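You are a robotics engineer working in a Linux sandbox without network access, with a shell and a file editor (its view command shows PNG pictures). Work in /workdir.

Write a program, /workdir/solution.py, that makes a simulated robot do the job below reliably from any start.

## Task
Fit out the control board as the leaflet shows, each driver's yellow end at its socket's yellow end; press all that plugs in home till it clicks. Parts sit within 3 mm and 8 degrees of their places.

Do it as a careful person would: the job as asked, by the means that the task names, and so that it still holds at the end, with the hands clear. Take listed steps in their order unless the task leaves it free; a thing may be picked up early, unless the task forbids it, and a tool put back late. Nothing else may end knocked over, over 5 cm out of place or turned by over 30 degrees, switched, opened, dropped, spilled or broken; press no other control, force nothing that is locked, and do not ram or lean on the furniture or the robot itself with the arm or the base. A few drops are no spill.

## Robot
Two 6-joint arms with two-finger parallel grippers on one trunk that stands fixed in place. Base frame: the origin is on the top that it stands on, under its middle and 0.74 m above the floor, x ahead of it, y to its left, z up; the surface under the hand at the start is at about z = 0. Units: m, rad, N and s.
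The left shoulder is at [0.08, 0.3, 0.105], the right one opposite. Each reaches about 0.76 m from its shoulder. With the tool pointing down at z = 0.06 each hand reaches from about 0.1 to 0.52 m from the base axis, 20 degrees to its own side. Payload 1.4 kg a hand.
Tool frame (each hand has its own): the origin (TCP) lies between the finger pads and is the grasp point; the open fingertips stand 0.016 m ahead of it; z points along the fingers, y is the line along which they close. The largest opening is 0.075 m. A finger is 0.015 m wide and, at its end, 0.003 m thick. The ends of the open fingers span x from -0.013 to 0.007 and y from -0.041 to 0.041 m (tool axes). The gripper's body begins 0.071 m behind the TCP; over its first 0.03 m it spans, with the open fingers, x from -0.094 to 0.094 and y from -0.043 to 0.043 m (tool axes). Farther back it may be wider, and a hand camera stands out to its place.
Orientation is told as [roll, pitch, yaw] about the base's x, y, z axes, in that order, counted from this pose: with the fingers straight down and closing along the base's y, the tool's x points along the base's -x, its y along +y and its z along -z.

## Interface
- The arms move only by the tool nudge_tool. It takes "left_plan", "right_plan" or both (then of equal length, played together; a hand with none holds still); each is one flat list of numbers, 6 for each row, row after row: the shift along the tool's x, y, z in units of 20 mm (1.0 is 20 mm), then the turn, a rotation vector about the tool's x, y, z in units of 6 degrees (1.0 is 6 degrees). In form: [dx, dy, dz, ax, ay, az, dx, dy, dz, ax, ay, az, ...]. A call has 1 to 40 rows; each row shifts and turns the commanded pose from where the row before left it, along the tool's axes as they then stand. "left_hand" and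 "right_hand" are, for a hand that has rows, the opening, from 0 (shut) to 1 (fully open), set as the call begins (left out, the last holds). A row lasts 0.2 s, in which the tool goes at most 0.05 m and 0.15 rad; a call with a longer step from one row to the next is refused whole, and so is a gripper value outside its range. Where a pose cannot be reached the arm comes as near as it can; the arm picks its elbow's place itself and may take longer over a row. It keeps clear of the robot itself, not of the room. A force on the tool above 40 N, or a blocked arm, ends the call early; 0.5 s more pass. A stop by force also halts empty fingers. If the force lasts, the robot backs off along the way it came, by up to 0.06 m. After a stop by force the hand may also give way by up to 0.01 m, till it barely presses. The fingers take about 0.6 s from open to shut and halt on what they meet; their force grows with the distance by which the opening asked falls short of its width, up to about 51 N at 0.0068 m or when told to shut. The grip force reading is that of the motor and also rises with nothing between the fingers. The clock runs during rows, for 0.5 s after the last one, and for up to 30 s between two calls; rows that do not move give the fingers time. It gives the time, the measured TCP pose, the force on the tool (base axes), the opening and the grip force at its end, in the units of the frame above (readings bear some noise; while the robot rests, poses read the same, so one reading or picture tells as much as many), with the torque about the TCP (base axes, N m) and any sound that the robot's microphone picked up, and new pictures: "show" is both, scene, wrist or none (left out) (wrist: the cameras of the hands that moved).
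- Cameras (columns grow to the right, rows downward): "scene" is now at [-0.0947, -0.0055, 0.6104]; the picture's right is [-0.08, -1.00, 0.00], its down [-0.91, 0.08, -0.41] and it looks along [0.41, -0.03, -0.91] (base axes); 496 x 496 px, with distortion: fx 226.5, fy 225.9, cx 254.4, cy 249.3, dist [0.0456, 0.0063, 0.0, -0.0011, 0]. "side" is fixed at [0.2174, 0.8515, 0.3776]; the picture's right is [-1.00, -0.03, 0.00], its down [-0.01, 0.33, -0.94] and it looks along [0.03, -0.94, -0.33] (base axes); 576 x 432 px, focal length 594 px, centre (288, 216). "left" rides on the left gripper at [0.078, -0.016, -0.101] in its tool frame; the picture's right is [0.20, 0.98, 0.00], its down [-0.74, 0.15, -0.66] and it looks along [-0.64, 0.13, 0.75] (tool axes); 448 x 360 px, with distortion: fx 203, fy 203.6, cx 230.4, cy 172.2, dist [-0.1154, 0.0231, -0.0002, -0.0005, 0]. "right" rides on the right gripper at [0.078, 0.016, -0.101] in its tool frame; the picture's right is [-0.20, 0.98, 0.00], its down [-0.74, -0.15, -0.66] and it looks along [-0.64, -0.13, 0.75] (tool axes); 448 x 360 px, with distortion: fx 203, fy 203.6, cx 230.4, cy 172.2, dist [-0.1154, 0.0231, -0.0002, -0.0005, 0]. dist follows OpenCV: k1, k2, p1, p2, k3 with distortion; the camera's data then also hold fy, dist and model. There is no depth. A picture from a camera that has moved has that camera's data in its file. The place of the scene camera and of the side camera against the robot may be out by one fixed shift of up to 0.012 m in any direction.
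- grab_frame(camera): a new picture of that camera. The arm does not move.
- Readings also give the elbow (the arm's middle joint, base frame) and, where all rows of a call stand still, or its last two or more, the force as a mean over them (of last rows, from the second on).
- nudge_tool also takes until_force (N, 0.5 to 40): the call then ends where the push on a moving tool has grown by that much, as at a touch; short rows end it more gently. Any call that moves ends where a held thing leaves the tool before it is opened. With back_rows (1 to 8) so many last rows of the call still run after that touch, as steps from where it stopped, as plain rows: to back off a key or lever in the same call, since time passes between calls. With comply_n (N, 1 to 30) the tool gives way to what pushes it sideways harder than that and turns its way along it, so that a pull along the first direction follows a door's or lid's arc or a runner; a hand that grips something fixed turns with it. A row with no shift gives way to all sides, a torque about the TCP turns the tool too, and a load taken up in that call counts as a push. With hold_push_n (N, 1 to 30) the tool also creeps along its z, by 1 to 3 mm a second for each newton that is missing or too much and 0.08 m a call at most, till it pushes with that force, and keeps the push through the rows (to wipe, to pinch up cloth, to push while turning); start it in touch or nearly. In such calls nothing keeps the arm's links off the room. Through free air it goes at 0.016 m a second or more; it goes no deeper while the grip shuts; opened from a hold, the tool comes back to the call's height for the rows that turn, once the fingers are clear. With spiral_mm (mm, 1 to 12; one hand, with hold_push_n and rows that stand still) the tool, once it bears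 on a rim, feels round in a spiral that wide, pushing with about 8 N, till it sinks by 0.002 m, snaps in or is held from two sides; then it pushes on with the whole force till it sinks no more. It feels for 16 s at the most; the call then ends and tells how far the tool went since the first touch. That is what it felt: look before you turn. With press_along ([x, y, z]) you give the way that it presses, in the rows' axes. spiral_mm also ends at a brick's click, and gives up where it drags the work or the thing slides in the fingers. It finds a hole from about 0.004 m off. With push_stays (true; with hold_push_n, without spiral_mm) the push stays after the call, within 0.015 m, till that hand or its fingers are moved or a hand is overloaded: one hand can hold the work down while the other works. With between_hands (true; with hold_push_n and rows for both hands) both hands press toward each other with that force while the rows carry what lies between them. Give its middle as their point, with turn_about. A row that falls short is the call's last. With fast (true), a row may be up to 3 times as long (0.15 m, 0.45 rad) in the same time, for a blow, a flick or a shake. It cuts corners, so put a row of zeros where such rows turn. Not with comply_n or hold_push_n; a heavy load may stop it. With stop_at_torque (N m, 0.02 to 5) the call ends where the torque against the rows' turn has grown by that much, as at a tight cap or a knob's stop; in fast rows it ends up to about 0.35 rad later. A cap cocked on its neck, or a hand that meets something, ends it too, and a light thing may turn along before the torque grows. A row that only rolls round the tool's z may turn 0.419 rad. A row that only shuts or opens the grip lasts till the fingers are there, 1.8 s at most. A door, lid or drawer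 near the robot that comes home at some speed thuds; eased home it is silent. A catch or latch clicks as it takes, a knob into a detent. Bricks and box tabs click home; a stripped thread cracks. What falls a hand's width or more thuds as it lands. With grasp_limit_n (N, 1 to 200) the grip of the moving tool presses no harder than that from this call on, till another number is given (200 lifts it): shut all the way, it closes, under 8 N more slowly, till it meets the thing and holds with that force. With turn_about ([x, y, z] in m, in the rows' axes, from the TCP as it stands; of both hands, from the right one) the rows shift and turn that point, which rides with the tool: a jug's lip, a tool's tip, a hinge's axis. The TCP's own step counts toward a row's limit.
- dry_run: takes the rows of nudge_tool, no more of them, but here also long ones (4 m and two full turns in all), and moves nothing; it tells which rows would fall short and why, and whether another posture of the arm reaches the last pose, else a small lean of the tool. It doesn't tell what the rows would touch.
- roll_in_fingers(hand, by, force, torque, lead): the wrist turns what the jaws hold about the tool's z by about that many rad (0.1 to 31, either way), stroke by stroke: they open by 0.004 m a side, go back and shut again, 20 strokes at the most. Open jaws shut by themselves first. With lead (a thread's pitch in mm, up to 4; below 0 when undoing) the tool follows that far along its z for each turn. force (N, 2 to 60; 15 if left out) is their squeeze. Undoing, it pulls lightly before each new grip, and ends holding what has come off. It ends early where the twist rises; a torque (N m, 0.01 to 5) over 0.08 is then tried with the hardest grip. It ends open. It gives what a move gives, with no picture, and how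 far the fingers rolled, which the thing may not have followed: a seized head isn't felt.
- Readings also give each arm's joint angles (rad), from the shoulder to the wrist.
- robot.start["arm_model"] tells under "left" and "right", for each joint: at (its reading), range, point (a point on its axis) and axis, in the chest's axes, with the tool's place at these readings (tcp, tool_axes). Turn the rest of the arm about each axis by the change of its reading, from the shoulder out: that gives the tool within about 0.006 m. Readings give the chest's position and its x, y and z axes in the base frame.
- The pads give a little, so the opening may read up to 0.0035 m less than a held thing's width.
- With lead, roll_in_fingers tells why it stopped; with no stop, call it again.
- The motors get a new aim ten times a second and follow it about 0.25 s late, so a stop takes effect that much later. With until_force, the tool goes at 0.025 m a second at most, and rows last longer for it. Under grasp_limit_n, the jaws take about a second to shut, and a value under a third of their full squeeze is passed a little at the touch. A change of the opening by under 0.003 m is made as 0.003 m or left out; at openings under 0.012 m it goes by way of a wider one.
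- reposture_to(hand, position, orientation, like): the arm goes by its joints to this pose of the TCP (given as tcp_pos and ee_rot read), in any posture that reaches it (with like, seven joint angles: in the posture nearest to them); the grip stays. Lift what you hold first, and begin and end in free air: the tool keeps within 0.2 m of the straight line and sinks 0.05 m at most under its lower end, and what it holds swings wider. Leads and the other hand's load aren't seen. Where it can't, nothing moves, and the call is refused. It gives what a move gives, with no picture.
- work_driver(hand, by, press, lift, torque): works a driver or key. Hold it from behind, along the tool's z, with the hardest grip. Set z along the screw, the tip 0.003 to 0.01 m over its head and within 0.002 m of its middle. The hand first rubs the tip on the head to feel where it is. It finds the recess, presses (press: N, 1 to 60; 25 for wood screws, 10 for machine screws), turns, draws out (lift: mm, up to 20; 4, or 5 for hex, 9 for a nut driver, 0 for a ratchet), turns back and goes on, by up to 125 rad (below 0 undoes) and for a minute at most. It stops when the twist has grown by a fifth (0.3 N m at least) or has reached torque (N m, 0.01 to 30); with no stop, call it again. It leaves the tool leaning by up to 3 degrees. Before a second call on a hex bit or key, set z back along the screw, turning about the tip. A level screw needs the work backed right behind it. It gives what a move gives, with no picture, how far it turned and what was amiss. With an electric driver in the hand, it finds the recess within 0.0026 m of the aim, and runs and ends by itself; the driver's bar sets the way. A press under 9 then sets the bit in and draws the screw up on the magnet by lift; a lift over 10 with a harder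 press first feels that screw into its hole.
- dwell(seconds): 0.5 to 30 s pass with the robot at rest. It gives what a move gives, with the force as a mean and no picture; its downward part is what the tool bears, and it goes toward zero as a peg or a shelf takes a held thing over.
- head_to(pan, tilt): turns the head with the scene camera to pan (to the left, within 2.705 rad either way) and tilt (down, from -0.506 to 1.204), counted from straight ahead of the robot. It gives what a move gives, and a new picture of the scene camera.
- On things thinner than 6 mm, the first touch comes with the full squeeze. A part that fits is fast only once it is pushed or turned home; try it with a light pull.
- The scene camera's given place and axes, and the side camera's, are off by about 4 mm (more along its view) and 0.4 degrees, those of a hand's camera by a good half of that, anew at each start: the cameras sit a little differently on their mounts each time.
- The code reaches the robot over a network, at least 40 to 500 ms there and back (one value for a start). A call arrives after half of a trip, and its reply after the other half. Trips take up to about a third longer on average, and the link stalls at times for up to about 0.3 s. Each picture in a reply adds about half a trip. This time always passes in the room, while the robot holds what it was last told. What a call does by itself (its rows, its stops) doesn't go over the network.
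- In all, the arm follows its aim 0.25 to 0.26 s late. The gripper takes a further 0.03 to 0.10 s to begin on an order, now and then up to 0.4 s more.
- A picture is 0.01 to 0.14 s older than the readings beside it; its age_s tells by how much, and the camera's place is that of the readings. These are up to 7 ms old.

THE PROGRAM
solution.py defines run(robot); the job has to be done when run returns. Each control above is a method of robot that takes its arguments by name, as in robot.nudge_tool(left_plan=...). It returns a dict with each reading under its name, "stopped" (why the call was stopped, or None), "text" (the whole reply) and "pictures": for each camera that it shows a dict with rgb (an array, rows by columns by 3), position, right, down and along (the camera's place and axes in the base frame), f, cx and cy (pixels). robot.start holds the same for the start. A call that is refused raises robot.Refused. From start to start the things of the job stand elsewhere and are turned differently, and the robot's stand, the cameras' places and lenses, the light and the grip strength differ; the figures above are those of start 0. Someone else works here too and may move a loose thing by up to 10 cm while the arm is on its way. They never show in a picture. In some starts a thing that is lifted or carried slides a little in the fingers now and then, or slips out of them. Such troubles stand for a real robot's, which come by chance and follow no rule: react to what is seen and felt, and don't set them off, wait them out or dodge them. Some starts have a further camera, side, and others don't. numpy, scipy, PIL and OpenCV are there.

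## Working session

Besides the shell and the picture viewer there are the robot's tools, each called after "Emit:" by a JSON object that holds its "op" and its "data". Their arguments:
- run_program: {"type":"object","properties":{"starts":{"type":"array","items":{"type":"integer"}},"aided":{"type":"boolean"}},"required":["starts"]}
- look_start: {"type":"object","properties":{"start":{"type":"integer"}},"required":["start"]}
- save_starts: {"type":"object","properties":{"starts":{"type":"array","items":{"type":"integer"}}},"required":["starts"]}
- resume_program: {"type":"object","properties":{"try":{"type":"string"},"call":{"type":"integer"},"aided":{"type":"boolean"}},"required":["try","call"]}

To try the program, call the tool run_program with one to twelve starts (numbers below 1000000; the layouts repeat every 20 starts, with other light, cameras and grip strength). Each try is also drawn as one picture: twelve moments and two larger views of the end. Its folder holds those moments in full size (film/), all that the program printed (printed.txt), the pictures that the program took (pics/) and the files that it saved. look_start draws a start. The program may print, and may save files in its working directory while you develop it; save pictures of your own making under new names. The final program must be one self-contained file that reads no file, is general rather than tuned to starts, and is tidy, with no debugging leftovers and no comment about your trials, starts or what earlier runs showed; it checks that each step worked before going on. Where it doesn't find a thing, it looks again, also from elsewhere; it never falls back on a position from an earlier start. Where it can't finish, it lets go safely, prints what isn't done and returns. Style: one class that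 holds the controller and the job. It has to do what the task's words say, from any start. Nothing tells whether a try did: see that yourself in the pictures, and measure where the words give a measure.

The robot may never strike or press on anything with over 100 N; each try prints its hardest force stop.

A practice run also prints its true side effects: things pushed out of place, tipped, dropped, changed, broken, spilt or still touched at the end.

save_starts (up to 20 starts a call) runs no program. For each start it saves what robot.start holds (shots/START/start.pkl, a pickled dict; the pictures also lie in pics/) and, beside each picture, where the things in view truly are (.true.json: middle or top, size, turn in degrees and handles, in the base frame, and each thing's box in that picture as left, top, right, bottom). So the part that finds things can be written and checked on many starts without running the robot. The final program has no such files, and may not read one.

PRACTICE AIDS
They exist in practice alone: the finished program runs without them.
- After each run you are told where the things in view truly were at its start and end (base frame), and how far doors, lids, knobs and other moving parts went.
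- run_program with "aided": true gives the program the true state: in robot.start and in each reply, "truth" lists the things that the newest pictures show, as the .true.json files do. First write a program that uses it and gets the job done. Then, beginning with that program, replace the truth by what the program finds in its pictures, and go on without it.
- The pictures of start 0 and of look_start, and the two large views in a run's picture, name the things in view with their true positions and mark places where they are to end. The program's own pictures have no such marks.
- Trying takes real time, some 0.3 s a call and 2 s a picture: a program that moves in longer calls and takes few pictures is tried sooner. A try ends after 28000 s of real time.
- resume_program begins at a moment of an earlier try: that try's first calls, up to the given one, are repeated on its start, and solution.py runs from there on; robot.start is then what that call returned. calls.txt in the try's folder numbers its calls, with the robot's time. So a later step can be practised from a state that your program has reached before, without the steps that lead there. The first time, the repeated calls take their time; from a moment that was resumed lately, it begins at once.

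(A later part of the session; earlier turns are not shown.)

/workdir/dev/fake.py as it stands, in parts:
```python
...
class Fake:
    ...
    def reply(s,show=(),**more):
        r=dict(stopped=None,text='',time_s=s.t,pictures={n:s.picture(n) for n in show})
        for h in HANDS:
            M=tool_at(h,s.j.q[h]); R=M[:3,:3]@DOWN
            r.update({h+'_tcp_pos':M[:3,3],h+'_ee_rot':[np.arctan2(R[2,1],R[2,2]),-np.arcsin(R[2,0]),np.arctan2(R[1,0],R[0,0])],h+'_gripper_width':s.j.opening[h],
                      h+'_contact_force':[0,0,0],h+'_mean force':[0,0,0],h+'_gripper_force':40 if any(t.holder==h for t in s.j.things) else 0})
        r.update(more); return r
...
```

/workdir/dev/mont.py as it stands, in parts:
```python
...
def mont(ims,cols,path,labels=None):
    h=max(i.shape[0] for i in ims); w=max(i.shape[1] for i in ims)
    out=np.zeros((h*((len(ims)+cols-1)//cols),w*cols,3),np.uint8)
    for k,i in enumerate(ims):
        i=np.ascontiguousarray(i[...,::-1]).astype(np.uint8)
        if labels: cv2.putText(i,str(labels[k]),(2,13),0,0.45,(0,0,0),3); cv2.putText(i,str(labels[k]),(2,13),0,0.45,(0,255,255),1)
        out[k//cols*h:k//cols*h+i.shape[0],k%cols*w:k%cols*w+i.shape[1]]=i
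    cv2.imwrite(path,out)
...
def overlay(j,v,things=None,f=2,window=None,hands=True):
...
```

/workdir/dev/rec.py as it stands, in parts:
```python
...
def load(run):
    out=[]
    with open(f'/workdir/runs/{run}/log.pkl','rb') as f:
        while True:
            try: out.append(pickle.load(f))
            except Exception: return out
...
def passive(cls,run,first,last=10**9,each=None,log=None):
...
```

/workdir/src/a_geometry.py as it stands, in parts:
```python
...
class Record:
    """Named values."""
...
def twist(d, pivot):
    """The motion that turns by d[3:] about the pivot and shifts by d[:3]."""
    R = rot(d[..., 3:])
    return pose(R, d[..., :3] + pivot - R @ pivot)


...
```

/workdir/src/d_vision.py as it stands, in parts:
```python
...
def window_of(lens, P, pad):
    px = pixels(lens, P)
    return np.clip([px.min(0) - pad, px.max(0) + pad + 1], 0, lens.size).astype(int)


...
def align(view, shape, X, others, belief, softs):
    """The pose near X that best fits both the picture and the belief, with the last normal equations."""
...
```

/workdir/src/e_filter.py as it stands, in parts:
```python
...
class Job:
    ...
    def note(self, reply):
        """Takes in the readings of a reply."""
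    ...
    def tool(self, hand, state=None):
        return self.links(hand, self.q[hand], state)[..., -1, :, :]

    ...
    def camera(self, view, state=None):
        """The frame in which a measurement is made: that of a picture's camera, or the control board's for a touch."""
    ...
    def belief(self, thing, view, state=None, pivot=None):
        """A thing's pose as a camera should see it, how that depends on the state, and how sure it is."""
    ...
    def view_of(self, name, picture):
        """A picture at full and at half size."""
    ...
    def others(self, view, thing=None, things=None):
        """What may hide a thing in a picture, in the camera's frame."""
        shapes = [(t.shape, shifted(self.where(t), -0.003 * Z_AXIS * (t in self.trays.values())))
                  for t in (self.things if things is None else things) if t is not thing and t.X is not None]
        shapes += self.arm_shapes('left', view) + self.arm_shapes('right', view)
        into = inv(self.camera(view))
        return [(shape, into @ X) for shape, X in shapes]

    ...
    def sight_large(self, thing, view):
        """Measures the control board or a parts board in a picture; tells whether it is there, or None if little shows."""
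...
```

```bash
cd /workdir; cat src/k_plug.py src/l_job.py solution.py dev/rec.py dev/fake.py dev/tfake.py
```

```text
from j_handle import *

SEARCH_GRID = np.stack(np.meshgrid(*[np.arange(-16, 17) * 0.00025] * 2), -1)
PLAY = dict(driver=1.1, fuse=1.1, relay=1, radio=0.7, stick=0.7, bridge=0.8)
IN_MOUTH, HOME = 0.003, 0.002


class Job(Job):
    # ------------------------------------------------------------ pressing

    def press(self, hand, point, way, travel, forces):
        """Moves the tool along a way and presses there ever harder, till it clicks or gives way. The push stays."""
        clicks, touch = self.clicks, self.joints(hand, shifted(self.tool(hand), way * travel))[0]
        path = self.leg(hand, self.q[hand], touch, 0.004)
        for force in forces:
            aim = touch + strain(hand, touch, point, way * force)
            if joint_room(aim) < 0.01:
                break
            self.aims[hand] = aim
            stopped = self.follow(hand, np.r_[path, self.leg(hand, path[-1], aim, 0.008, 0.04)[1:], [aim] * 2])
            gone, path = gap(self.tool(hand), self.links(hand, touch)[-1], point), aim[None]
            self.log('press', hand, force, np.array(self.reply.get(hand + '_mean force', 0)), gone * 1e3, self.reply.get('heard', ''))
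            if stopped:
                del self.aims[hand]
                raise Setback(f'the {hand} hand was stopped: {stopped}')
            if self.clicks > clicks or norm(gone[:3]) > 0.012:
                break

    def ease(self, hand):
        """Takes the push off a hand."""
        if hand in self.aims:
            self.follow(hand, self.leg(hand, self.aims.pop(hand), self.q[hand], 0.02, 0.08))

    def fingertips(self, hand, points, way, depth, walls, extra=0):
        """The best pose, in the board's frame, for shut fingers to press on one of these points; it must be free at a depth."""
        R = facing(way + 0.25 * self.rng.normal(size=points.shape)) @ spin(Z_AXIS, self.rng.uniform(-np.pi, np.pi, len(points)))
        tips = TIP + np.clip((way @ R)[:, :1] * 0.03, -0.004, 0.004) * X_AXIS
        M = pose(R, points - (R @ tips[..., None])[..., 0])
        q, reach = self.joints(hand, np.array([shifted(M, depth * way), shifted(M, -0.03 * way)]))
        aim = strain(hand, q[0], points, 28 * way)
        cost = 2 * norm(aim) + pinch_cost(reach.min(0), 0.25) + extra
        order = [k for k in np.argsort(cost) if reach[:, k].min() > 0.05 and joint_room(q[0, k] + aim[k]) > 0.03]
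        other = joined([walls_of(*shape) for shape in self.arm_shapes(OTHER[hand])])
        for first in range(0, len(order), 60):
            some = np.array(order[first:first + 60])
            room = np.minimum(self.room(hand, q[0, some], walls, 0), self.room(hand, q[:, some], other, 0).min(0) - 0.022)
            if room.max() > 0.002:
                k = some[np.argmin(np.where(room > 0.002, cost[some] + pinch_cost(room, 0.008), np.inf))]
                return Record(cost=cost[k], hand=hand, M=inv(self.board.X) @ M[k], point=carry(inv(M[k]), points[k]))
        return Record(cost=np.inf)

    def press_with_tips(self, tips, part, way, forces):
        """Brings shut fingers to their pose, looking on the way, and presses."""
        hand = tips.hand
        self.fingers(hand, 0)
        self.go(hand, shifted(self.board.X @ tips.M, -0.025 * way))
        for back in (0.008, 0.002):
            self.look(hand, part)
            self.settle(hand, shifted(self.board.X @ tips.M, -back * way), 0.001)
        self.press(hand, carry(self.tool(hand), tips.point), way, 0.003, forces)

    def lift_off(self, hand, way):
        self.ease(hand)
        self.settle(hand, shifted(self.tool(hand), -0.025 * way), tries=1)

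    def hold_board(self, hand, part, seat, count=6000):
        """Holds the control board down, as near as may be to the line of a level push; tells whether the hand could."""
        spots = np.c_[self.rng.uniform((-0.02, -0.068), (0.108, 0.068), (count, 2)), np.full(count, 0.04)]
        tips = self.fingertips(hand, carry(self.board.X, spots), -Z_AXIS, -0.005, self.walls(None), 20 * abs(spots[:, 0] - seat[0, 3]))
        self.log('hold', hand, tips.cost, tips.M[:3, 3] if np.isfinite(tips.cost) else '')
        if np.isfinite(tips.cost):
            self.press_with_tips(tips, part, -Z_AXIS, [10, 28])
        return np.isfinite(tips.cost)

    # ------------------------------------------------------------ plugging a part in

    def tool_for(self, part, seat, lift, aside=(0, 0)):
        """The tool's pose that puts its part over the seat."""
        return self.board.X @ seat @ pose(p=[*aside, lift]) @ inv(part.X)

    def on_seat(self, part, seat):
        """A part's pose in the frame of its seat."""
        return inv(self.board.X @ seat) @ self.where(part)

    def rise(self, part, seat):
        """How far a part's highest side still stands off its seat."""
        return carry(self.on_seat(part, seat), part.shape.verts * [1, 1, 0])[:, 2].max()

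    def watch(self, part):
        """Brings the free hand's camera to see a held part from another side; tells whether it could."""
        hand, spot = OTHER[part.holder], self.middle(part)
        own = unit(carry(self.tool(part.holder), self.mounts[part.holder][:3, 3]) - spot)
        try:
            self.viewpoint(hand, spot, 0.11, 0.3, lambda side, far: 3 * (side @ own) ** 2 + 3 * (side[:, 2] - 0.45) ** 2 + 10 * far,
                           part, -0.72, 12000)
        except Setback:
            return False
        return True

    def bear(self, part, seat):
        """Takes in that a part stands on the rim of its socket."""
        X, axis = seat @ pose(p=part.shape.plug * Z_AXIS), np.r_[seat[:3, 2], 0, 0, 0]
        self.loosen(part, IN_FINGERS / 2)
        self.fuse(part, self.board, Record(X=X, info=np.outer(axis, axis) / 0.0006 ** 2, pull=np.zeros(6)), X[:3, 3])

    def likeliest(self, part, seat, misses):
        """Where to aim beside the seat, when the part did not go in with the tool at these poses in the seat's frame."""
        cov = seat[:3, :2].T @ self.belief(part, self.board, pivot=seat[:3, 3]).cov[:3, :3] @ seat[:3, :2]
        cov += (0.0004 + 0.00015 * len(misses)) ** 2 * np.eye(2)
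        chance = np.exp(-(SEARCH_GRID @ np.linalg.inv(cov) * SEARCH_GRID).sum(-1) / 2)
        for M in misses:
            chance *= 1 - 0.9 * np.exp(-(norm(SEARCH_GRID - (M @ part.X)[:2, 3]) / MM / PLAY[part.shape.kind]) ** 4)
        return SEARCH_GRID.reshape(-1, 2)[blur(chance, 2).argmax()]

    def push(self, part, travel, forces):
        hand, X = part.holder, self.where(part)
        self.press(hand, X[:3, 3], -X[:3, 2], travel, forces)
        self.ease(hand)

    def enter(self, part, seat, aside):
        """Sets a held part lightly on its socket, and again if it lands wide of the aim."""
        plug = part.shape.plug
        for _ in range(4):
            self.settle(part.holder, self.tool_for(part, seat, plug + 0.0015, aside), 0.0005, 6)
            self.push(part, 0.004, [5])
            self.log('PECK', aside * 1e3, gap(self.on_seat(part, seat), np.eye(4), np.zeros(3)) * 1e3)
            wide = norm(self.on_seat(part, seat)[:2, 3] - aside) > 0.8 * MM * PLAY[part.shape.kind]
            if not wide or self.rise(part, seat) < plug - IN_MOUTH:
                return

    def plug_in(self, part, seat):
        """Brings a held part to its socket, feels for the way in, presses and lets go; tells whether it clicked."""
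        hand, helper, shape = part.holder, OTHER[part.holder], part.shape
        self.rest(helper)
        self.go(hand, shifted(self.tool_for(part, seat, shape.plug + 0.004), 0.035 * Z_AXIS))
        self.look(hand, part)
        self.settle(hand, self.tool_for(part, seat, shape.plug + 0.004), 0.001)
        sure, eyes, misses, clicks = self.look(hand, part).board, [hand], [], self.clicks
        for attempt in range(8):
            if attempt == (1 if sure and shape.kind not in ('stick', 'bridge') else 0) and self.watch(part):
                self.look(helper, part)
                eyes.append(helper)
            if attempt == 0 and shape.kind == 'stick' and self.hold_board(helper, part, seat):
                eyes = [hand]
            self.enter(part, seat, self.likeliest(part, seat, misses))
            misses.append(inv(self.board.X @ seat) @ self.tool(hand))
            for stroke in range(3):
                rise = self.rise(part, seat)
                if self.clicks > clicks or stroke and not HOME < rise < shape.plug - IN_MOUTH:
                    break
                self.push(part, 0, [10, 14, 18, 22 + 2 * (attempt > 1)] if shape.kind != 'bridge' else [8, 12])
            for eye in eyes * (self.clicks == clicks):
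                self.look(eye, part)
            self.log('SEAT', attempt, self.clicks > clicks, gap(self.on_seat(part, seat), np.eye(4), np.zeros(3)) * 1e3, self.rise(part, seat) * 1e3)
            if self.clicks > clicks or self.rise(part, seat) < shape.plug - IN_MOUTH:
                break
            self.bear(part, seat)
        else:
            self.settle(hand, self.tool_for(part, seat, shape.plug + 0.012), tries=1)
            raise Setback(f'the {part.name} does not go in')
        if helper in self.aims:
            self.lift_off(helper, -Z_AXIS)
        self.let_go(part, 'board')
        return self.clicks > clicks

    def press_home(self, part, seat):
        """Presses on the top of a part that stands in its socket; tells whether it clicked."""
        for hand in HANDS:
            self.rest(hand)
        way, clicks, top = -(self.board.X @ seat)[:3, 2], self.clicks, carry(self.where(part), part.shape.top)
        walls, depth = self.walls(None, [part]), max(self.rise(part, seat), 0) + 0.001
        tips = min((self.fingertips(hand, np.tile(top, (1500, 1)), way, depth, walls) for hand in HANDS), key=lambda tips: tips.cost)
        if not np.isfinite(tips.cost):
            raise Setback(f'no hand can press on the {part.name}')
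        self.press_with_tips(tips, part, way, [12, 18, 22, 26, 30, 34])
        self.lift_off(tips.hand, way)
        return self.clicks > clicks
from k_plug import *


class Job(Job):
    def fit(self, step):
        for _ in range(8):
            parts = [p for p in self.parts if p.shape is step.shape and p.holder != 'board' and p.X is not None]
            if not parts:
                return False
            part = max(parts, key=lambda p: p.holder is not None)
            plan = self.best_plan(part, step)
            if not np.isfinite(plan.cost):
                return False
            self.log('PLAN', step.name, plan.cost, plan.hands, [g.cost for g in plan.grasps])
            try:
                if part.holder is None:
                    self.pick(plan.hands[0], part, plan.grasps[0])
                elif len(plan.hands) > 1:
                    self.pass_on(part, plan.grasps[1])
                else:
                    clicked = self.plug_in(part, plan.grasps[0].seat)
                    self.look(plan.hands[0], part)
                    self.log('END', gap(self.on_seat(part, plan.grasps[0].seat), np.eye(4), np.zeros(3)) * 1e3)
                    return clicked
            except Setback as trouble:
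                self.log('SETBACK', trouble)
                return False
        return False
import sys; sys.path[:0]=['/workdir/dev']
from rec import *
from l_job import *
def run(robot):
    cv2.setNumThreads(1); robot=Recorder(robot); j=restore(Job,'/workdir/runs/017_start0/job_469.pkl',robot); logger(j); shower(j); j.note(robot.start); events(j)
    j.aims={}; j.parts[10].shape=j.steps[10].shape=stick_shape(); j.parts[11].shape.plug=.0164
    for k in (10,11):
        save(j,f'job_{robot.n}.pkl'); step=j.steps[k]
        ok=j.fit(step); print(step.name,ok)
        if not ok and any(j.held(h) for h in HANDS): break
import os; os.environ["OPENBLAS_NUM_THREADS"]="1"
import sys,pickle,time; sys.path[:0]=['/workdir/src','/workdir/dev']
import numpy as np
np.set_printoptions(precision=2,suppress=True,linewidth=200)
class Recorder:
    def __init__(s,robot):
        s.robot=robot; s.start=robot.start; s.Refused=robot.Refused; s.f=open('log.pkl','wb'); s.n=0; os.system('mkdir -p src; cp /workdir/src/*.py src/'); s.put('start',{},robot.start)
    def put(s,*a): pickle.dump(a,s.f); s.f.flush()
    def __getattr__(s,name):
        def call(**kw):
            r=getattr(s.robot,name)(**kw); s.n+=1; s.put(name,kw,r); return r
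        return call
def load(run):
    out=[]
    with open(f'/workdir/runs/{run}/log.pkl','rb') as f:
        while True:
            try: out.append(pickle.load(f))
            except Exception: return out
def logger(j,name='notes.txt'):
    f=open(name,'w')
    def log(*w): print('%.0f'%j.reply.get('time_s',0),getattr(j.robot,'n',0),*[np.round(x,2) if isinstance(x,(float,np.ndarray,np.floating)) else x for x in w],file=f,flush=True)
    j.log=log
def save(j,path):
    d={k:v for k,v in vars(j).items() if k not in('robot','log','lenses','shown')+EVENTS}; d['reply']={k:v for k,v in j.reply.items() if k!='pictures'}
    S=[(t.shape,t.shape.stencils,t.shape.grasps) for t in j.things]
    for sh,*_ in S: sh.stencils=sh.grasps=None
    pickle.dump(d,open(path,'wb'))
    for sh,st,gr in S: sh.stencils,sh.grasps=st,gr
def restore(cls,path,robot=None):
    j=cls(); vars(j).update(pickle.load(open(path,'rb'))); j.robot=robot; j.lenses={}; return j
class Replay:
    """Feeds recorded replies back, from call number first on."""
    class Refused(Exception): pass
    class End(BaseException): pass
    def __init__(s,run,first=0): s.L=load(run); s.start=s.L[0][2]; s.n=first
    def __getattr__(s,name):
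        def call(**kw):
            s.n+=1
            if s.n>=len(s.L) or s.L[s.n][0]!=name or set(s.L[s.n][1])!=set(kw): raise Replay.End(s.n)
            return s.L[s.n][2]
        return call
def shower(j):
    """Saves a zoomed overlay for each look."""
    import cv2; from mont import overlay,zoom; from d_vision import window_of,carry,inv,crop
    os.makedirs('look',exist_ok=True)
    def shown(view,part):
        if part.X is None: return
        m=carry(inv(j.camera(view)),j.middle(part)); w=window_of(view.lens,m[None],45 if part.shape.radius<.05 else 180)
        if np.diff(w,axis=0).min()<10: return
        f=3 if part.shape.radius<.05 else 1
        im=np.hstack([zoom(np.clip(crop(view.rgb,w),0,255).astype(np.uint8),f),overlay(j,view,[part,j.board],f,w)])
        cv2.imwrite('look/%04d_%s.jpg'%(j.robot.n,view.name),im[...,::-1],[1,92])
    j.shown=shown
def events(j,path='events.pkl'):
    """Records estimator events for passive replays."""
    f=open(path,'wb')
    def wrap(name):
        inner=getattr(j,name)
        def call(*a):
            b=[('part',j.parts.index(x)) if any(x is p for p in j.parts) else x for x in a]
            pickle.dump((j.robot.n+(name=='look'),name,b),f); f.flush(); return inner(*a)
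        setattr(j,name,call)
    for name in EVENTS:
        if hasattr(j,name): wrap(name)
EVENTS=('look','attach','bear','release')
def stream(path):
    out=[]
    with open(path,'rb') as f:
        while True:
            try: out.append(pickle.load(f))
            except Exception: return out
def passive(cls,run,first,last=10**9,each=None,log=None):
    L=load(run); j=restore(cls,f'/workdir/runs/{run}/job_{first}.pkl'); E=stream(f'/workdir/runs/{run}/events.pkl'); from a_geometry import Record
    j.robot=Record(n=first); j.log=log or (lambda *a:None); j.snap=lambda h:j.view_of(h,j.reply['pictures'][h]); j.sight_board=lambda v:j.sight_large(j.board,v)
    if each: each(j)
    for n in range(first+1,min(last+1,len(L))):
        j.robot.n=n
        if L[n][0]=='nudge_tool': j.note(L[n][2])
        for m,name,a in E:
            if m==n: getattr(j,name)(*[j.parts[x[1]] if isinstance(x,tuple) and x[0]=='part' else x for x in a])
    return j
"""Kinematic stand-in for the robot, drawn with my own models."""
from rec import *
from e_filter import *
import json,copy
def truth(s):
    out=[]
    for c in ('scene','left','right'):
        for t in json.load(open(f'/workdir/shots/{s}/pics/000_{c}.true.json'))['things']:
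            if not any(t['name']==u['name'] and t['centre']==u['centre'] for u in out): out.append(t)
    return out
class Fake:
    class Refused(Exception): pass
    def __init__(s,n,seed=0):
        st=pickle.load(open(f'/workdir/shots/{n}/start.pkl','rb')); s.st=st; s.rng=np.random.default_rng(seed); s.t=0; s.calls=0; s.pics=0
        s.j=j=Job(); j.setup(Record(start=st)); j.things=[]; s.aim={h:tool_reading(st,h) for h in HANDS}
        for h in HANDS: j.state[FIRST[h]+OFFSET]=s.rng.normal(size=6)*.015; j.state[FIRST[h]+MOUNT]=s.rng.normal(size=6)*.002
        def add(name,shape,X): t=Record(name=name,shape=shape,X=X,holder=None,cells=np.arange(0)); j.things.append(t); return t
        fz=['red','blue','green']; lf=False
        for t in truth(n):
            c=np.array(t['centre']); Rz=spin(Z_AXIS,np.radians(t['yaw'])); X=pose(Rz,[*c[:2],0]); nm=t['name']
            if nm=='control board': s.board=add(nm,board_shape(),shifted(X,.0029*Z_AXIS)); yb=c[1]
            elif nm=='leaflet': lf=add(nm,solid([wedge((0,0,193,-210,210),(267,186,195,-210,210),'paper')]),X@pose(spin(Z_AXIS,np.pi/2),[0,-.0965,0]))
            elif nm=='parts board': add(nm,parts_board_shape('left' if t['size'][0]<.23 else 'right'),X)
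            else:
                sh={'axis':lambda:driver_shape('blue'),'extr':lambda:driver_shape('red'),'blad':lambda:fuse_shape(fz.pop().replace('red','scarlet')),'bed ':relay_shape,'radi':radio_shape,'memo':stick_shape,'fan ':bridge_shape}[nm[:4]]()
                tl=np.radians(t['tilt']); R=Rz@(spin(X_AXIS,tl) if nm[:4] in('memo','fan ') or t['tilt']>150 else spin(Y_AXIS,tl))
                if nm[:4]=='memo': R=Rz@spin(X_AXIS,tl)
                add(nm,sh,pose(R,c-R@sh.middle))
        if not lf: add('leaflet',solid([wedge((0,0,193,-210,210),(267,186,195,-210,210),'paper')]),pose(p=[s.board.X[0,3]+.16,yb+.05,0]))
        s.start=s.reply(('scene',)+HANDS)
    def picture(s,name):
        s.pics+=1; j=s.j; p=dict(s.st['pictures'][name]); v=j.view_of(name,p); C=j.camera(v); lens=v.lens; win=np.array([(0,0),lens.size])
        shapes=[(t.shape,j.where(t)) for t in j.things]+j.arm_shapes('left')+j.arm_shapes('right')
        img=np.zeros((lens.size[1]*2,lens.size[0]*2,3),F32)+PAINT['wood']; best=np.zeros(img.shape[:2],F32)
        for sh,X in shapes:
            w=window_of(lens,carry(inv(C)@X,sh.verts),30)
            if np.diff(w,axis=0).min()<1: continue
            k,n=render(lens,w,sh,inv(C)@X); m=n>crop(best,w,2)
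            up=[1,1]+[.72+.28*([-X[2,0],X[2,0],-X[2,1],X[2,1],-X[2,2],X[2,2],0][q[1]]) for q in sh.keys[2:]]
            col=sh.colours*np.array(up,F32)[:,None]; col[1]=50; crop(img,w,2)[m]=col[k[m]]; crop(best,w,2)[m]=n[m]
        p['rgb']=np.clip(blur(halved(img),.6)+s.rng.normal(size=v.rgb.shape)*2,0,255).astype(np.uint8)
        if name!='scene':
            G=tool_at(name,j.q[name])@j.mounts[name]; p.update(position=G[:3,3],right=G[:3,0],down=G[:3,1],along=G[:3,2])
        return p
    def reply(s,show=(),**more):
        r=dict(stopped=None,text='',time_s=s.t,pictures={n:s.picture(n) for n in show})
        for h in HANDS:
            M=tool_at(h,s.j.q[h]); R=M[:3,:3]@DOWN
            r.update({h+'_tcp_pos':M[:3,3],h+'_ee_rot':[np.arctan2(R[2,1],R[2,2]),-np.arcsin(R[2,0]),np.arctan2(R[1,0],R[0,0])],h+'_gripper_width':s.j.opening[h],
                      h+'_contact_force':[0,0,0],h+'_mean force':[0,0,0],h+'_gripper_force':40 if any(t.holder==h for t in s.j.things) else 0})
        r.update(more); return r
    def grab_frame(s,camera): return dict(pictures={camera:s.picture(camera)})
    def fingers(s,h,w):
        j=s.j; M=j.tool(h)
        for t in j.things:
            if getattr(t.shape,'skin',None) is None: continue
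            X=inv(M)@j.where(t); P=carry(X,t.shape.skin); P=P[(P[:,2]<.0152)&(P[:,2]>-.02)&(P[:,0]<.007)&(P[:,0]>-.0053+(P[:,2]-.0137)*.89)&(abs(P[:,1])<j.opening[h]/2+.002)]
            if len(P) and np.ptp(P[:,1])>w:
                if not any(u.holder==OTHER[h] for u in [t]): X[1,3]-=(P[:,1].max()+P[:,1].min())/2
                t.also=t.holder if t.holder not in(None,h) else getattr(t,'also',None); t.X,t.holder=X,h; j.opening[h]=np.ptp(P[:,1])-.001; return
            if t.holder==h: t.X,t.holder=j.where(t),None
        j.opening[h]=w
    def nudge_tool(s,show=None,**kw):
        s.calls+=1; moved=[]
        for h in HANDS:
            if h+'_plan' not in kw: continue
            rows=np.reshape(kw[h+'_plan'],(-1,6)); moved.append(h); s.t+=.2*len(rows)+.7
            assert 1<=len(rows)<=40 and norm(rows[:,:3]).max()<=2.5 and norm(rows[:,3:]).max()*np.radians(6)<=.15,(len(rows),norm(rows[:,:3]).max(),norm(rows[:,3:]).max())
            if h+'_hand' in kw: s.fingers(h,kw[h+'_hand']*.075)
            for r in rows:
                s.aim[h]=s.aim[h]@pose(rot(r[3:]*np.radians(6)),r[:3]*.02); q,room=joints_for(h,s.aim[h])
                if room<-.03: print('FAKE: out of reach',h,q,room); s.aim[h]=tool_at(h,s.j.q[h]); break
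                s.j.q[h]=q
        return s.reply({'wrist':moved,'both':moved+['scene'],'scene':['scene']}.get(show,()))
import sys,os; sys.path[:0]=['/workdir/dev','/workdir']
from fake import *
import solution
os.makedirs('/tmp/fk',exist_ok=True); os.chdir('/tmp/fk')
for n in sys.argv[1:]:
    r=Fake(int(n)); r.start['truth']=truth(int(n)); solution.run(r); print(n,'sim',r.t,r.calls,r.pics)
```

```bash
cd /workdir; cat dev/t38.py dev/notes.sh dev/mont.py dev/sub.py dev/t23.py dev/t34.py; ls runs/019*/ runs/019*/look; cut -c1-170 runs/019*/notes.txt | grep -v "parts board" | head -60
```

```text
from rec import *
from l_job import *
from mont import *
ims=[];lab=[]
for run,first,calls in (('018_start0',0,(23,26,45)),('019_start0',0,(23,45))):
    for n in calls:
        j=passive(Job,run,first,n); p=[p for p in j.parts if p.holder=='board'][0]
        for h,pic in j.reply['pictures'].items():
            v=j.view_of(h,pic); m=carry(inv(j.camera(v)),j.middle(p)); w=window_of(v.lens,m[None],30)
            if np.diff(w,axis=0).min()>10: ims+=[zoom(np.clip(crop(v.rgb,w),0,255).astype(np.uint8),5),overlay(j,v,[p,j.board],5,w)]; lab+=[run+str(n),'']
print(p.X); mont(ims,4,'v/a.png',lab)
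#!/bin/bash
# notes.sh run pattern
grep -a "$2" /workdir/runs/$1/notes.txt | sed 's/np.float64//g; s/\(\.[0-9][0-9]\)[0-9]*/\1/g; s/  */ /g; s/\[ /[/g' | cut -c1-${3:-170}
import sys,pickle,cv2,numpy as np
def mont(ims,cols,path,labels=None):
    h=max(i.shape[0] for i in ims); w=max(i.shape[1] for i in ims)
    out=np.zeros((h*((len(ims)+cols-1)//cols),w*cols,3),np.uint8)
    for k,i in enumerate(ims):
        i=np.ascontiguousarray(i[...,::-1]).astype(np.uint8)
        if labels: cv2.putText(i,str(labels[k]),(2,13),0,0.45,(0,0,0),3); cv2.putText(i,str(labels[k]),(2,13),0,0.45,(0,255,255),1)
        out[k//cols*h:k//cols*h+i.shape[0],k%cols*w:k%cols*w+i.shape[1]]=i
    cv2.imwrite(path,out)
def zoom(im,f): return cv2.resize(im,None,fx=f,fy=f,interpolation=cv2.INTER_CUBIC)
def overlay(j,v,things=None,f=2,window=None,hands=True):
    from d_vision import render,inv,crop
    lens=v.lens; w=np.array([(0,0),lens.size]) if window is None else window
    im=cv2.resize(np.clip(crop(v.rgb,w),0,255).astype(np.uint8),None,fx=f,fy=f,interpolation=cv2.INTER_CUBIC); C=inv(j.camera(v))
    for t in things or j.things:
        if t.X is None or t.name=='leaflet': continue
        k,_=render(lens,w,t.shape,C@j.where(t),j.others(v,t)); k=cv2.resize(k,im.shape[1::-1],interpolation=cv2.INTER_NEAREST)
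        e=np.zeros(k.shape,bool); e[1:]|=(k[1:]!=k[:-1])&(k[1:]!=1)&(k[:-1]!=1); e[:,1:]|=(k[:,1:]!=k[:,:-1])&(k[:,1:]!=1)&(k[:,:-1]!=1)
        im[e]=im[e]*.35+np.array((0,255,255))*.65
    return im
def sub(path,a,b,n=1):
    path='/workdir/'+path; s=open(path).read(); assert a in s,(path,a); open(path,'w').write(s.replace(a,b,n))
def between(path,a,b,new):
    path='/workdir/'+path; s=open(path).read(); i=s.index(a); k=s.index(b,i) if b else len(s); open(path,'w').write(s[:i]+new+s[k:])
from rec import *
from i_grasps import *
import glob
cv2.setNumThreads(1)
for s in sys.argv[1:]:
    j=restore(Job,glob.glob(f'runs/012_start{s}/job_*.pkl')[0]); j.close_balls={h:hand_balls(h,(.004,.016,.05)) for h in HANDS}; out=[]; t0=time.process_time()
    for p in j.parts:
        p.shape.grasps=None
        if p.X is not None: j.lay(p,p.X)
    for step,part in zip(j.steps,j.parts):
        if part.X is not None:
            P=j.best_plan(part,step)
            if np.isfinite(P.cost):
                tl=lambda X,g:int(np.degrees(np.arccos(-(X@g.G)[2,2])))
                out.append('%s:%.1f %s %d/%d'%(step.name[:3],P.cost,''.join(h[0].upper()+'xyz'[abs(g.G[:3,1]).argmax()] for h,g in zip(P.hands,P.grasps)),tl(part.X,P.grasps[0]),tl(j.board.X@P.grasps[-1].seat,P.grasps[-1])))
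            else: out.append(step.name[:3]+':NONE picks %s'%[len(j.picks(h,part).cost) for h in HANDS])
        j.place(part,step.seat,0,'board')
    print(s,' | '.join(out),'%ds'%(time.process_time()-t0),flush=True)
from fake import *
for s in range(20):
    T=truth(s); b=[t for t in T if t['name']=='control board'][0]
    X=pose(spin(Z_AXIS,np.radians(b['yaw'])),[*b['centre'][:2],.003]); port=carry(X,np.array([.09,-.085,.018])); d=X[:3,1]
    o=''
    for t in T:
        if t['name'][:4] in('memo','fan '): o+=' | %s %s yaw %d tilt %d'%(t['name'][:4],np.round(t['centre'],3),t['yaw'],t['tilt'])
    print(s,'board',np.round(b['centre'][:2],3),int(b['yaw']),'port',np.round(port[:2],3),'push',np.round(d[:2],2),o)
runs/019_start0/:
calls.txt
events.pkl
film
film.png
job_0.pkl
log.pkl
look
notes.txt
pics
printed.txt
solution.py
src

runs/019_start0/look:
0004_right.jpg
0009_right.jpg
0014_right.jpg
0021_right.jpg
0023_right.jpg
0026_left.jpg
0031_left.jpg
0036_left.jpg
0044_left.jpg
0045_right.jpg
0048_left.jpg
0053_left.jpg
0055_right.jpg
0058_right.jpg
0063_right.jpg
721 0 PLAN memory stick 2.25 ['right', 'left'] [np.float64(0.22993650789917602), np.float64(1.0223057133249784)]
730 4 part stick None right wide area 1481 colour 1.45 edges 0.41 miss [ 2.33  2.91  2.87  2.59  1.94 -5.5 ] odds -1.36
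734 8 settle right 3 [-0.11 -0.38  0.84 -4.43 -0.62 -2.44]
735 9 part stick None right near area 1915 colour 1.24 edges -0.05 miss [-0.15  0.58 -2.64 13.13 -6.65 -4.3 ] odds -6.57
738 13 settle right 3 [ 0.08 -0.61  0.06 -1.81 -3.17 -0.22]
739 14 part stick None right near area 1894 colour 1.26 edges -0.04 miss [ 0.08  0.42 -2.38  8.72 -8.41 -5.58] odds -7.08
743 18 settle right 3 [ 0.18 -0.56  0.56  5.3  -3.01  4.96]
744 19 shut right 17.2 18.0 50.7
746 20 settle right 0 [-0.24 -0.52  2.69 -0.16 -3.63 -2.07]
746 21 part stick right right near area 2129 colour 0.94 edges -0.09 miss [-0.25  0.32 -0.76  6.28 -1.79  7.86] odds -2.57
746 21 PLAN memory stick 2.24 ['right', 'left'] [np.float64(0.21929824561403508), np.float64(1.0199856784073766)]
752 23 large control board right doubt 2.66 agree 10 10 cost 0.58 miss [-0.27 -1.6  -0.62  3.49 -2.09  1.03] chi 3.31
752 23 part stick right right wide area 2127 colour -0.19 edges -0.12 miss [ -1.55  -8.09  -0.57 177.13 -30.2  -26.68] odds 812.18
759 26 large control board left doubt 3.16 agree 11 12 cost 0.7 miss [ 0.89  0.09  1.22 -1.16  2.14 -0.2 ] chi 3.76
759 26 part stick right left wide area 1397 colour -0.2 edges 0.43 miss [ -0.57   2.1    0.82 -81.88 -12.13 -15.85] odds 2.36
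764 30 settle left 3 [ 0.13  0.38  0.52 -3.4  -4.66 -1.53]
764 31 large control board left doubt 2.35 agree 6 6 cost 0.77 miss [ 0.64 -0.28 -0.05  1.87  1.63  0.75] chi 1.77
764 31 part stick right left near area 1935 colour -0.24 edges 0.11 miss [-0.    0.07  0.18 -0.61  0.25  1.11] odds -4.57
768 35 settle left 3 [-0.18  0.19 -0.7   2.1   4.16 -0.09]
769 36 large control board left doubt 1.96 agree 6 6 cost 0.82 miss [-0.05  0.04 -0.08  1.22  1.2  -0.81] chi 0.71
769 36 part stick right left near area 1937 colour -0.05 edges 0.04 miss [ 0.07  0.08  0.16 -1.2  -0.67  1.23] odds -4.7
773 40 settle left 3 [ 0.02 -0.07 -0.82  4.38 -0.45  0.95]
774 41 shut left 16.8 18.0 51.0
777 43 settle right 0 [ 0.74 -1.27 -2.86 -1.04  0.79 -2.55]
778 44 part stick left left near area 2386 colour 0.08 edges 0.06 miss [ 0.4  -0.21  0.15  0.68  2.33  0.46] odds -2.37
779 45 large control board right doubt 1.85 agree 12 13 cost 0.58 miss [-0.48  0.82  0.29 -2.83 -1.29  0.15] chi 1.9
779 45 part stick left right wide area 1356 colour -0.07 edges -0.28 miss [  2.22   8.22   8.75 368.68 -91.04 -35.5 ] odds 169.7
783 46 PLAN memory stick 1.01 ['left'] [np.float64(1.0078594091134805)]
792 48 large-no control board left doubt 3.04 agree 0 5
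792 48 part stick left left near area 2401 colour 0.78 edges 0.13 miss [ 0.16 -0.09  0.89 12.65 -0.94 -1.35] odds -4.79
796 52 settle left 3 [-1.26 -1.56  0.19 -2.65  6.22 -0.55]
797 53 large-no control board left doubt 4.36 agree 2 5
797 53 part stick left left near area 2406 colour 0.07 edges 0.21 miss [ 0.03 -0.1   0.68  9.32 -1.5  -1.75] odds -5.65
804 55 large control board right doubt 5.86 agree 5 7 cost 0.65 miss [ 0.24  0.01  0.91 -1.21  2.42  0.33] chi 1.06
804 55 part stick left right wide area 256 colour 1.17 edges 1.22 miss [   3.35    4.37   -2.98 -168.63   -1.33 -182.9 ] odds 43.87
804 55 hold right 0.36 [0.09 0.04 0.06]
810 58 large control board right doubt 5.31 agree 8 10 cost 0.67 miss [-0.22  0.92  0.68 -1.8   1.71 -2.8 ] chi 2.03
810 58 part stick left right wide area 756 colour 2.06 edges 0.53 miss [-3.32  0.79 -0.38 10.99 33.64 31.9 ] odds 0.83
814 62 settle right 3 [-0.25 -1.71 -0.42 -3.01  5.05  2.63]
815 63 large control board right doubt 4.5 agree 7 10 cost 0.57 miss [-0.41 -0.03 -0.31 -0.48 -1.08 -1.37] chi 0.97
815 63 part stick left right wide area 523 colour 2.11 edges 0.88 miss [-2.28  0.6  -0.28  4.18 -1.31 10.49] odds 2.26
818 65 settle right 2 [-0.33 -0.   -0.1   3.75  0.05  3.61]
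820 66 press right 10 [-0.02 -0.15 14.67] [ 0.18 -0.06  2.01  2.88 -5.43  2.4 ] 
822 67 press right 28 [-0.49  0.6  27.43] [ -0.34  -3.15  -3.4  -13.85  -0.93   4.41] 
828 73 settle left 5 [-8.24  1.56  0.69  2.38 37.45 -7.46]
830 74 press left 5 [ 9.27 10.4  13.29] [-2.45 -2.08  1.93 -7.19 14.81  0.91] 
830 75 PECK [0. 0.] [  6.08   0.94   8.75   5.14 -13.09 -16.86]
832 76 press left 10 [10.37 15.44 14.34] [  0.01  -1.98   2.57 -12.11  -1.09   3.94] 
834 77 press left 14 [11.71 21.61 15.18] [  0.38  -2.76   3.27 -14.92  -0.03   2.95] 
835 78 press left 18 [14.41 24.76 12.6 ] [  0.33  -3.16   3.76 -15.22  -0.85   4.45] 
837 79 press left 22 [15.51 29.19 13.77] [  0.38  -3.65   4.2  -19.27  -0.3    5.96] 
840 81 press left 10 [11.81 17.19 13.72] [-0.83 -1.57  1.23 -7.18  0.61  2.  ] 
842 82 press left 14 [11.6  23.03 15.28] [-0.68 -1.96  1.51 -9.64 -0.37  0.97] 
843 83 press left 18 [13.81 25.29 14.08] [ -0.66  -2.43   2.06 -10.39   3.59  -1.97] 
845 84 press left 22 [14.54 29.68 14.85] [ -0.45  -3.23   2.69 -10.76   5.57  -1.92] 
848 86 press left 10 [12.76 20.28 12.35] [-0.   -1.59  1.52 -4.34 -0.38  3.  ] 
850 87 press left 14 [11.71 24.01 13.51] [-0.04 -1.98  1.69 -5.4   2.74  1.56] 
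851 88 press left 18 [14.08 25.74 14.78] [-0.25 -2.56  2.19 -8.79  2.05  1.53] 
852 89 press left 22 0 [  7.27   0.28   1.    10.19 -29.24  12.11] 
852 89 SETBACK the left hand was stopped: stopped in row 3 (left hand): the force on the tool passed its limit at 42 N (the readings are from after the stop); the command
```

```bash
cd /workdir; python3 -c "
import sys; sys.path[:0]=['dev']
from mont import *
fs=['0021_right','0023_right','0026_left','0045_right','0053_left','0055_right']
mont([cv2.imread('runs/019_start0/look/%s.jpg'%f)[...,::-1] for f in fs],2,'v/a.png',fs)
from rec import *
L=load('019_start0'); mont([L[n][2]['pictures'][h]['rgb'] for n,h in((53,'left'),(55,'right'))],2,'v/b.png')
"; python3 dev/t34.py
```

```text
0 board [ 0.25 -0.03] 163 port [0.19 0.08] push [-0.29 -0.96]  | fan  [ 0.38 -0.28  0.03] yaw -72 tilt 0 | memo [ 0.24 -0.39  0.02] yaw -90 tilt 90
1 board [ 0.37 -0.05] 10 port [ 0.47 -0.12] push [-0.17  0.98]  | fan  [ 0.52 -0.37  0.03] yaw -51 tilt 3 | memo [ 0.34 -0.38  0.02] yaw -89 tilt 90
2 board [0.39 0.03] 77 port [0.49 0.1 ] push [-0.97  0.22]  | fan  [ 0.45 -0.37  0.03] yaw -102 tilt 3 | memo [ 0.28 -0.35  0.02] yaw -106 tilt 90
3 board [0.41 0.14] -90 port [0.33 0.04] push [1. 0.]  | fan  [ 0.49 -0.2   0.03] yaw -50 tilt 3 | memo [ 0.34 -0.23  0.02] yaw -90 tilt 90
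4 board [0.24 0.02] -7 port [ 0.32 -0.08] push [0.12 0.99]  | fan  [ 0.36 -0.26  0.03] yaw -89 tilt 0 | memo [ 0.25 -0.34  0.02] yaw -89 tilt 90
5 board [0.3  0.04] 109 port [0.35 0.15] push [-0.95 -0.33]  | fan  [ 0.45 -0.35  0.02] yaw 78 tilt 0 | memo [ 0.29 -0.34  0.02] yaw -88 tilt 90
6 board [0.3  0.11] -18 port [0.36 0.  ] push [0.31 0.95]  | fan  [ 0.41 -0.21  0.03] yaw -84 tilt 3 | memo [ 0.24 -0.28  0.02] yaw -90 tilt 90
7 board [ 0.36 -0.  ] -177 port [0.27 0.08] push [ 0.05 -1.  ]  | fan  [ 0.5  -0.27  0.03] yaw 75 tilt 3 | memo [ 0.34 -0.38  0.02] yaw -89 tilt 90
8 board [0.34 0.04] -25 port [ 0.39 -0.08] push [0.42 0.91]  | fan  [ 0.42 -0.29  0.03] yaw 87 tilt 3 | memo [ 0.33 -0.33  0.02] yaw -87 tilt 90
9 board [0.39 0.16] 89 port [0.47 0.25] push [-1.    0.02]  | fan  [ 0.46 -0.21  0.02] yaw 72 tilt 46 | memo [ 0.29 -0.23  0.02] yaw -88 tilt 90
10 board [ 0.36 -0.01] -90 port [ 0.28 -0.1 ] push [1. 0.]  | fan  [ 0.37 -0.18  0.03] yaw 179 tilt 3 | memo [ 0.29 -0.39  0.02] yaw -90 tilt 90
11 board [ 0.39 -0.08] -179 port [0.29 0.01] push [ 0.02 -1.  ]  | fan  [ 0.48 -0.45  0.03] yaw 89 tilt 3 | memo [ 0.34 -0.47  0.02] yaw -95 tilt 90
12 board [ 0.34 -0.08] 89 port [0.42 0.01] push [-1.    0.02]  | fan  [ 0.43 -0.41  0.03] yaw 110 tilt 0 | memo [ 0.3  -0.44  0.02] yaw -96 tilt 90
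13 board [0.4  0.12] -166 port [0.29 0.18] push [ 0.24 -0.97]  | fan  [ 0.52 -0.23  0.03] yaw -85 tilt 0 | memo [ 0.35 -0.3   0.02] yaw -86 tilt 90
14 board [0.31 0.01] -5 port [ 0.39 -0.09] push [0.09 1.  ]  | fan  [ 0.42 -0.3   0.03] yaw -101 tilt 3 | memo [ 0.29 -0.34  0.02] yaw -90 tilt 90
15 board [0.41 0.04] -90 port [ 0.33 -0.06] push [1. 0.]  | fan  [ 0.5  -0.34  0.03] yaw -20 tilt 3 | memo [ 0.34 -0.34  0.02] yaw -88 tilt 90
16 board [0.3 0.1] -84 port [0.23 0.01] push [0.99 0.1 ]  | fan  [ 0.42 -0.3   0.03] yaw -44 tilt 3 | memo [ 0.24 -0.3   0.02] yaw -91 tilt 90
17 board [ 0.32 -0.01] -90 port [ 0.23 -0.1 ] push [1. 0.]  | fan  [ 0.37 -0.4   0.03] yaw -121 tilt 3 | memo [ 0.23 -0.41  0.02] yaw -96 tilt 90
18 board [0.43 0.09] -176 port [0.33 0.17] push [ 0.07 -1.  ]  | fan  [ 0.52 -0.21  0.03] yaw -24 tilt 3 | memo [ 0.34 -0.28  0.02] yaw -90 tilt 90
19 board [ 0.28 -0.07] -36 port [ 0.3  -0.19] push [0.59 0.81]  | fan  [ 0.39 -0.43  0.03] yaw -57 tilt 3 | memo [ 0.24 -0.43  0.02] yaw -90 tilt 90
```

View /workdir/v/a.png

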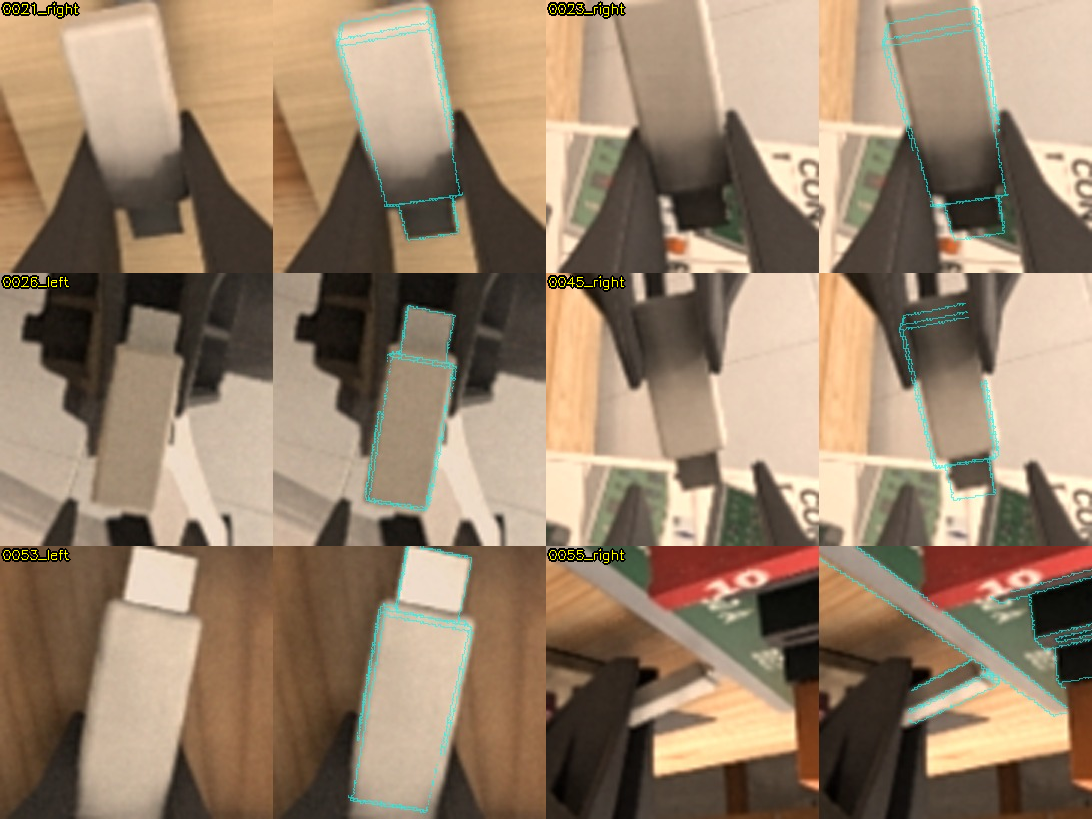

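View /workdir/v/b.png

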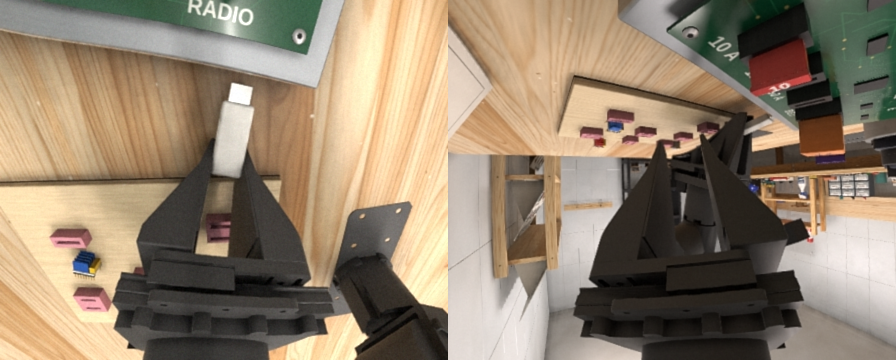

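```bash
cd /workdir; cat > dev/t39.py <<'E'
from rec import *
from l_job import *
from mont import *
cv2.setNumThreads(1)
ims=[];lab=[]
for run,first,calls in (('019_start0',0,(21,23,26,45,53)),):
    for n in calls:
        j=passive(Job,run,first,n-1); L=load(run); j.note(L[n][2]); p=j.parts[10]
        (h,pic),=j.reply['pictures'].items(); v=j.view_of(h,pic); j.sight_large(j.board,v)
        b=j.belief(p,v); others=j.others(v,p); own=b.J[:,p.cells]; slip=SLIPS[p.holder]; wide=Record(X=b.X,pivot=b.pivot,cov=b.cov+own@slip@own.T)
        res=[]; t0=time.process_time()
        for d in [np.zeros(6)]+[s*e for s in(-1,1) for e in (np.r_[.003,0,0,0,0,0],np.r_[0,0,.003,0,0,0],np.r_[0,0,0,0,.2,0],np.r_[.006,0,0,0,0,0],np.r_[0,0,.006,0,0,0])]:
          for softs in (SOFTS,[(.9,5),(0,4)]):
            f=align(v,p.shape,twist(own@d,b.pivot)@b.X,others,wide,softs)
            if f: res.append((f.edges,len(softs),d,np.linalg.solve(own,gap(f.X,b.X,b.pivot))*1e3,f))
        res.sort(key=lambda r:-r[0]); near=align(v,p.shape,b.X,others,b,SOFTS[1:])
        print(n,h,'near',int(near.edges),'%.1fs'%(time.process_time()-t0))
        for r in res[:3]+[r for r in res if not r[2].any()]: print('   ',int(r[0]),r[1],(r[2]*1e3).astype(int),r[3].round(1))
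        p.X=inv(j.tool(p.holder))@j.camera(v)@res[0][4].X; w=window_of(v.lens,b.pivot[None],55)
        ims+=[overlay(j,v,[p],3,w)]; lab+=[n]
mont(ims,3,'v/a.png',lab)
E
python3 dev/t39.py
```

```text
21 right near -197 1.5s
    166 3 [   0    0    0    0 -200    0] [  1.5  -0.1  -1.5  -9.  -15.6   1.3]
    158 2 [   0    0    0    0 -200    0] [  1.9  -0.1  -2.1 -10.8  -8.    1.3]
    135 2 [0 0 3 0 0 0] [ 1.7 -0.1 -2.  -4.6 -4.9  2.5]
    -194 3 [0 0 0 0 0 0] [ 1.2 -0.  -2.4 -6.6 31.7  6.7]
    -200 2 [0 0 0 0 0 0] [ 1.3 -0.  -2.5 -6.3 33.2  5.9]
23 right near -245 1.5s
    159 3 [   0    0    0    0 -200    0] [ -2.1  -0.1   6.8  -8.8 -92.3   9.6]
    97 2 [0 0 6 0 0 0] [  1.8   0.1   1.9  -2.  -55.4   4. ]
    -65 3 [0 0 3 0 0 0] [-2.6 -0.1  7.6 -4.9 -6.1  7.2]
    -123 3 [0 0 0 0 0 0] [-5.3 -0.2  7.4 -1.7 47.6 12. ]
    -173 2 [0 0 0 0 0 0] [-3.7 -0.1  4.4  1.4 83.   9.6]
26 left near 318 1.2s
    645 2 [6 0 0 0 0 0] [  2.4  -0.2   1.2  -1.7 -82.3   5.5]
    624 2 [0 0 3 0 0 0] [   2.3   -0.1    0.4    0.9 -103.5    3.6]
    623 2 [   0    0    0    0 -200    0] [  2.3  -0.1   0.5   0.6 -99.7   3.9]
    603 2 [0 0 0 0 0 0] [   2.2   -0.1   -0.3    1.4 -123.4    3. ]
    601 3 [0 0 0 0 0 0] [  2.3  -0.1   0.1  -0.3 -81.6   4.4]
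45 right near 35 1.2s
    104 2 [ 0  0 -6  0  0  0] [  -0.6    0.3   -4.2   -9.8 -116.4   21.4]
    84 2 [-3  0  0  0  0  0] [ -1.8   0.4  -1.6  -8.4 -55.4  21.5]
    78 3 [-6  0  0  0  0  0] [  2.5   0.3  -5.  -13.9  40.9   6.4]
    27 2 [0 0 0 0 0 0] [  1.3   0.3  -4.  -10.4  30.6  13.8]
    -175 3 [0 0 0 0 0 0] [  3.8   0.2  -2.6 -14.8 477.2  -5.5]
53 left near 504 1.3s
    705 3 [ 0  0 -6  0  0  0] [   0.4    0.    -2.8    4.2 -135.6    1.9]
    631 3 [-3  0  0  0  0  0] [   0.3    0.1   -2.3    4.1 -105.1   -1.1]
    623 2 [ 0  0 -3  0  0  0] [   0.3    0.1   -2.3    4.  -104.1   -0.6]
    566 3 [0 0 0 0 0 0] [-0.1  0.2 -0.6  9.1  0.9 -7. ]
    491 2 [0 0 0 0 0 0] [-0.2  0.2 -0.4  7.6 -1.7 -5.1]
```

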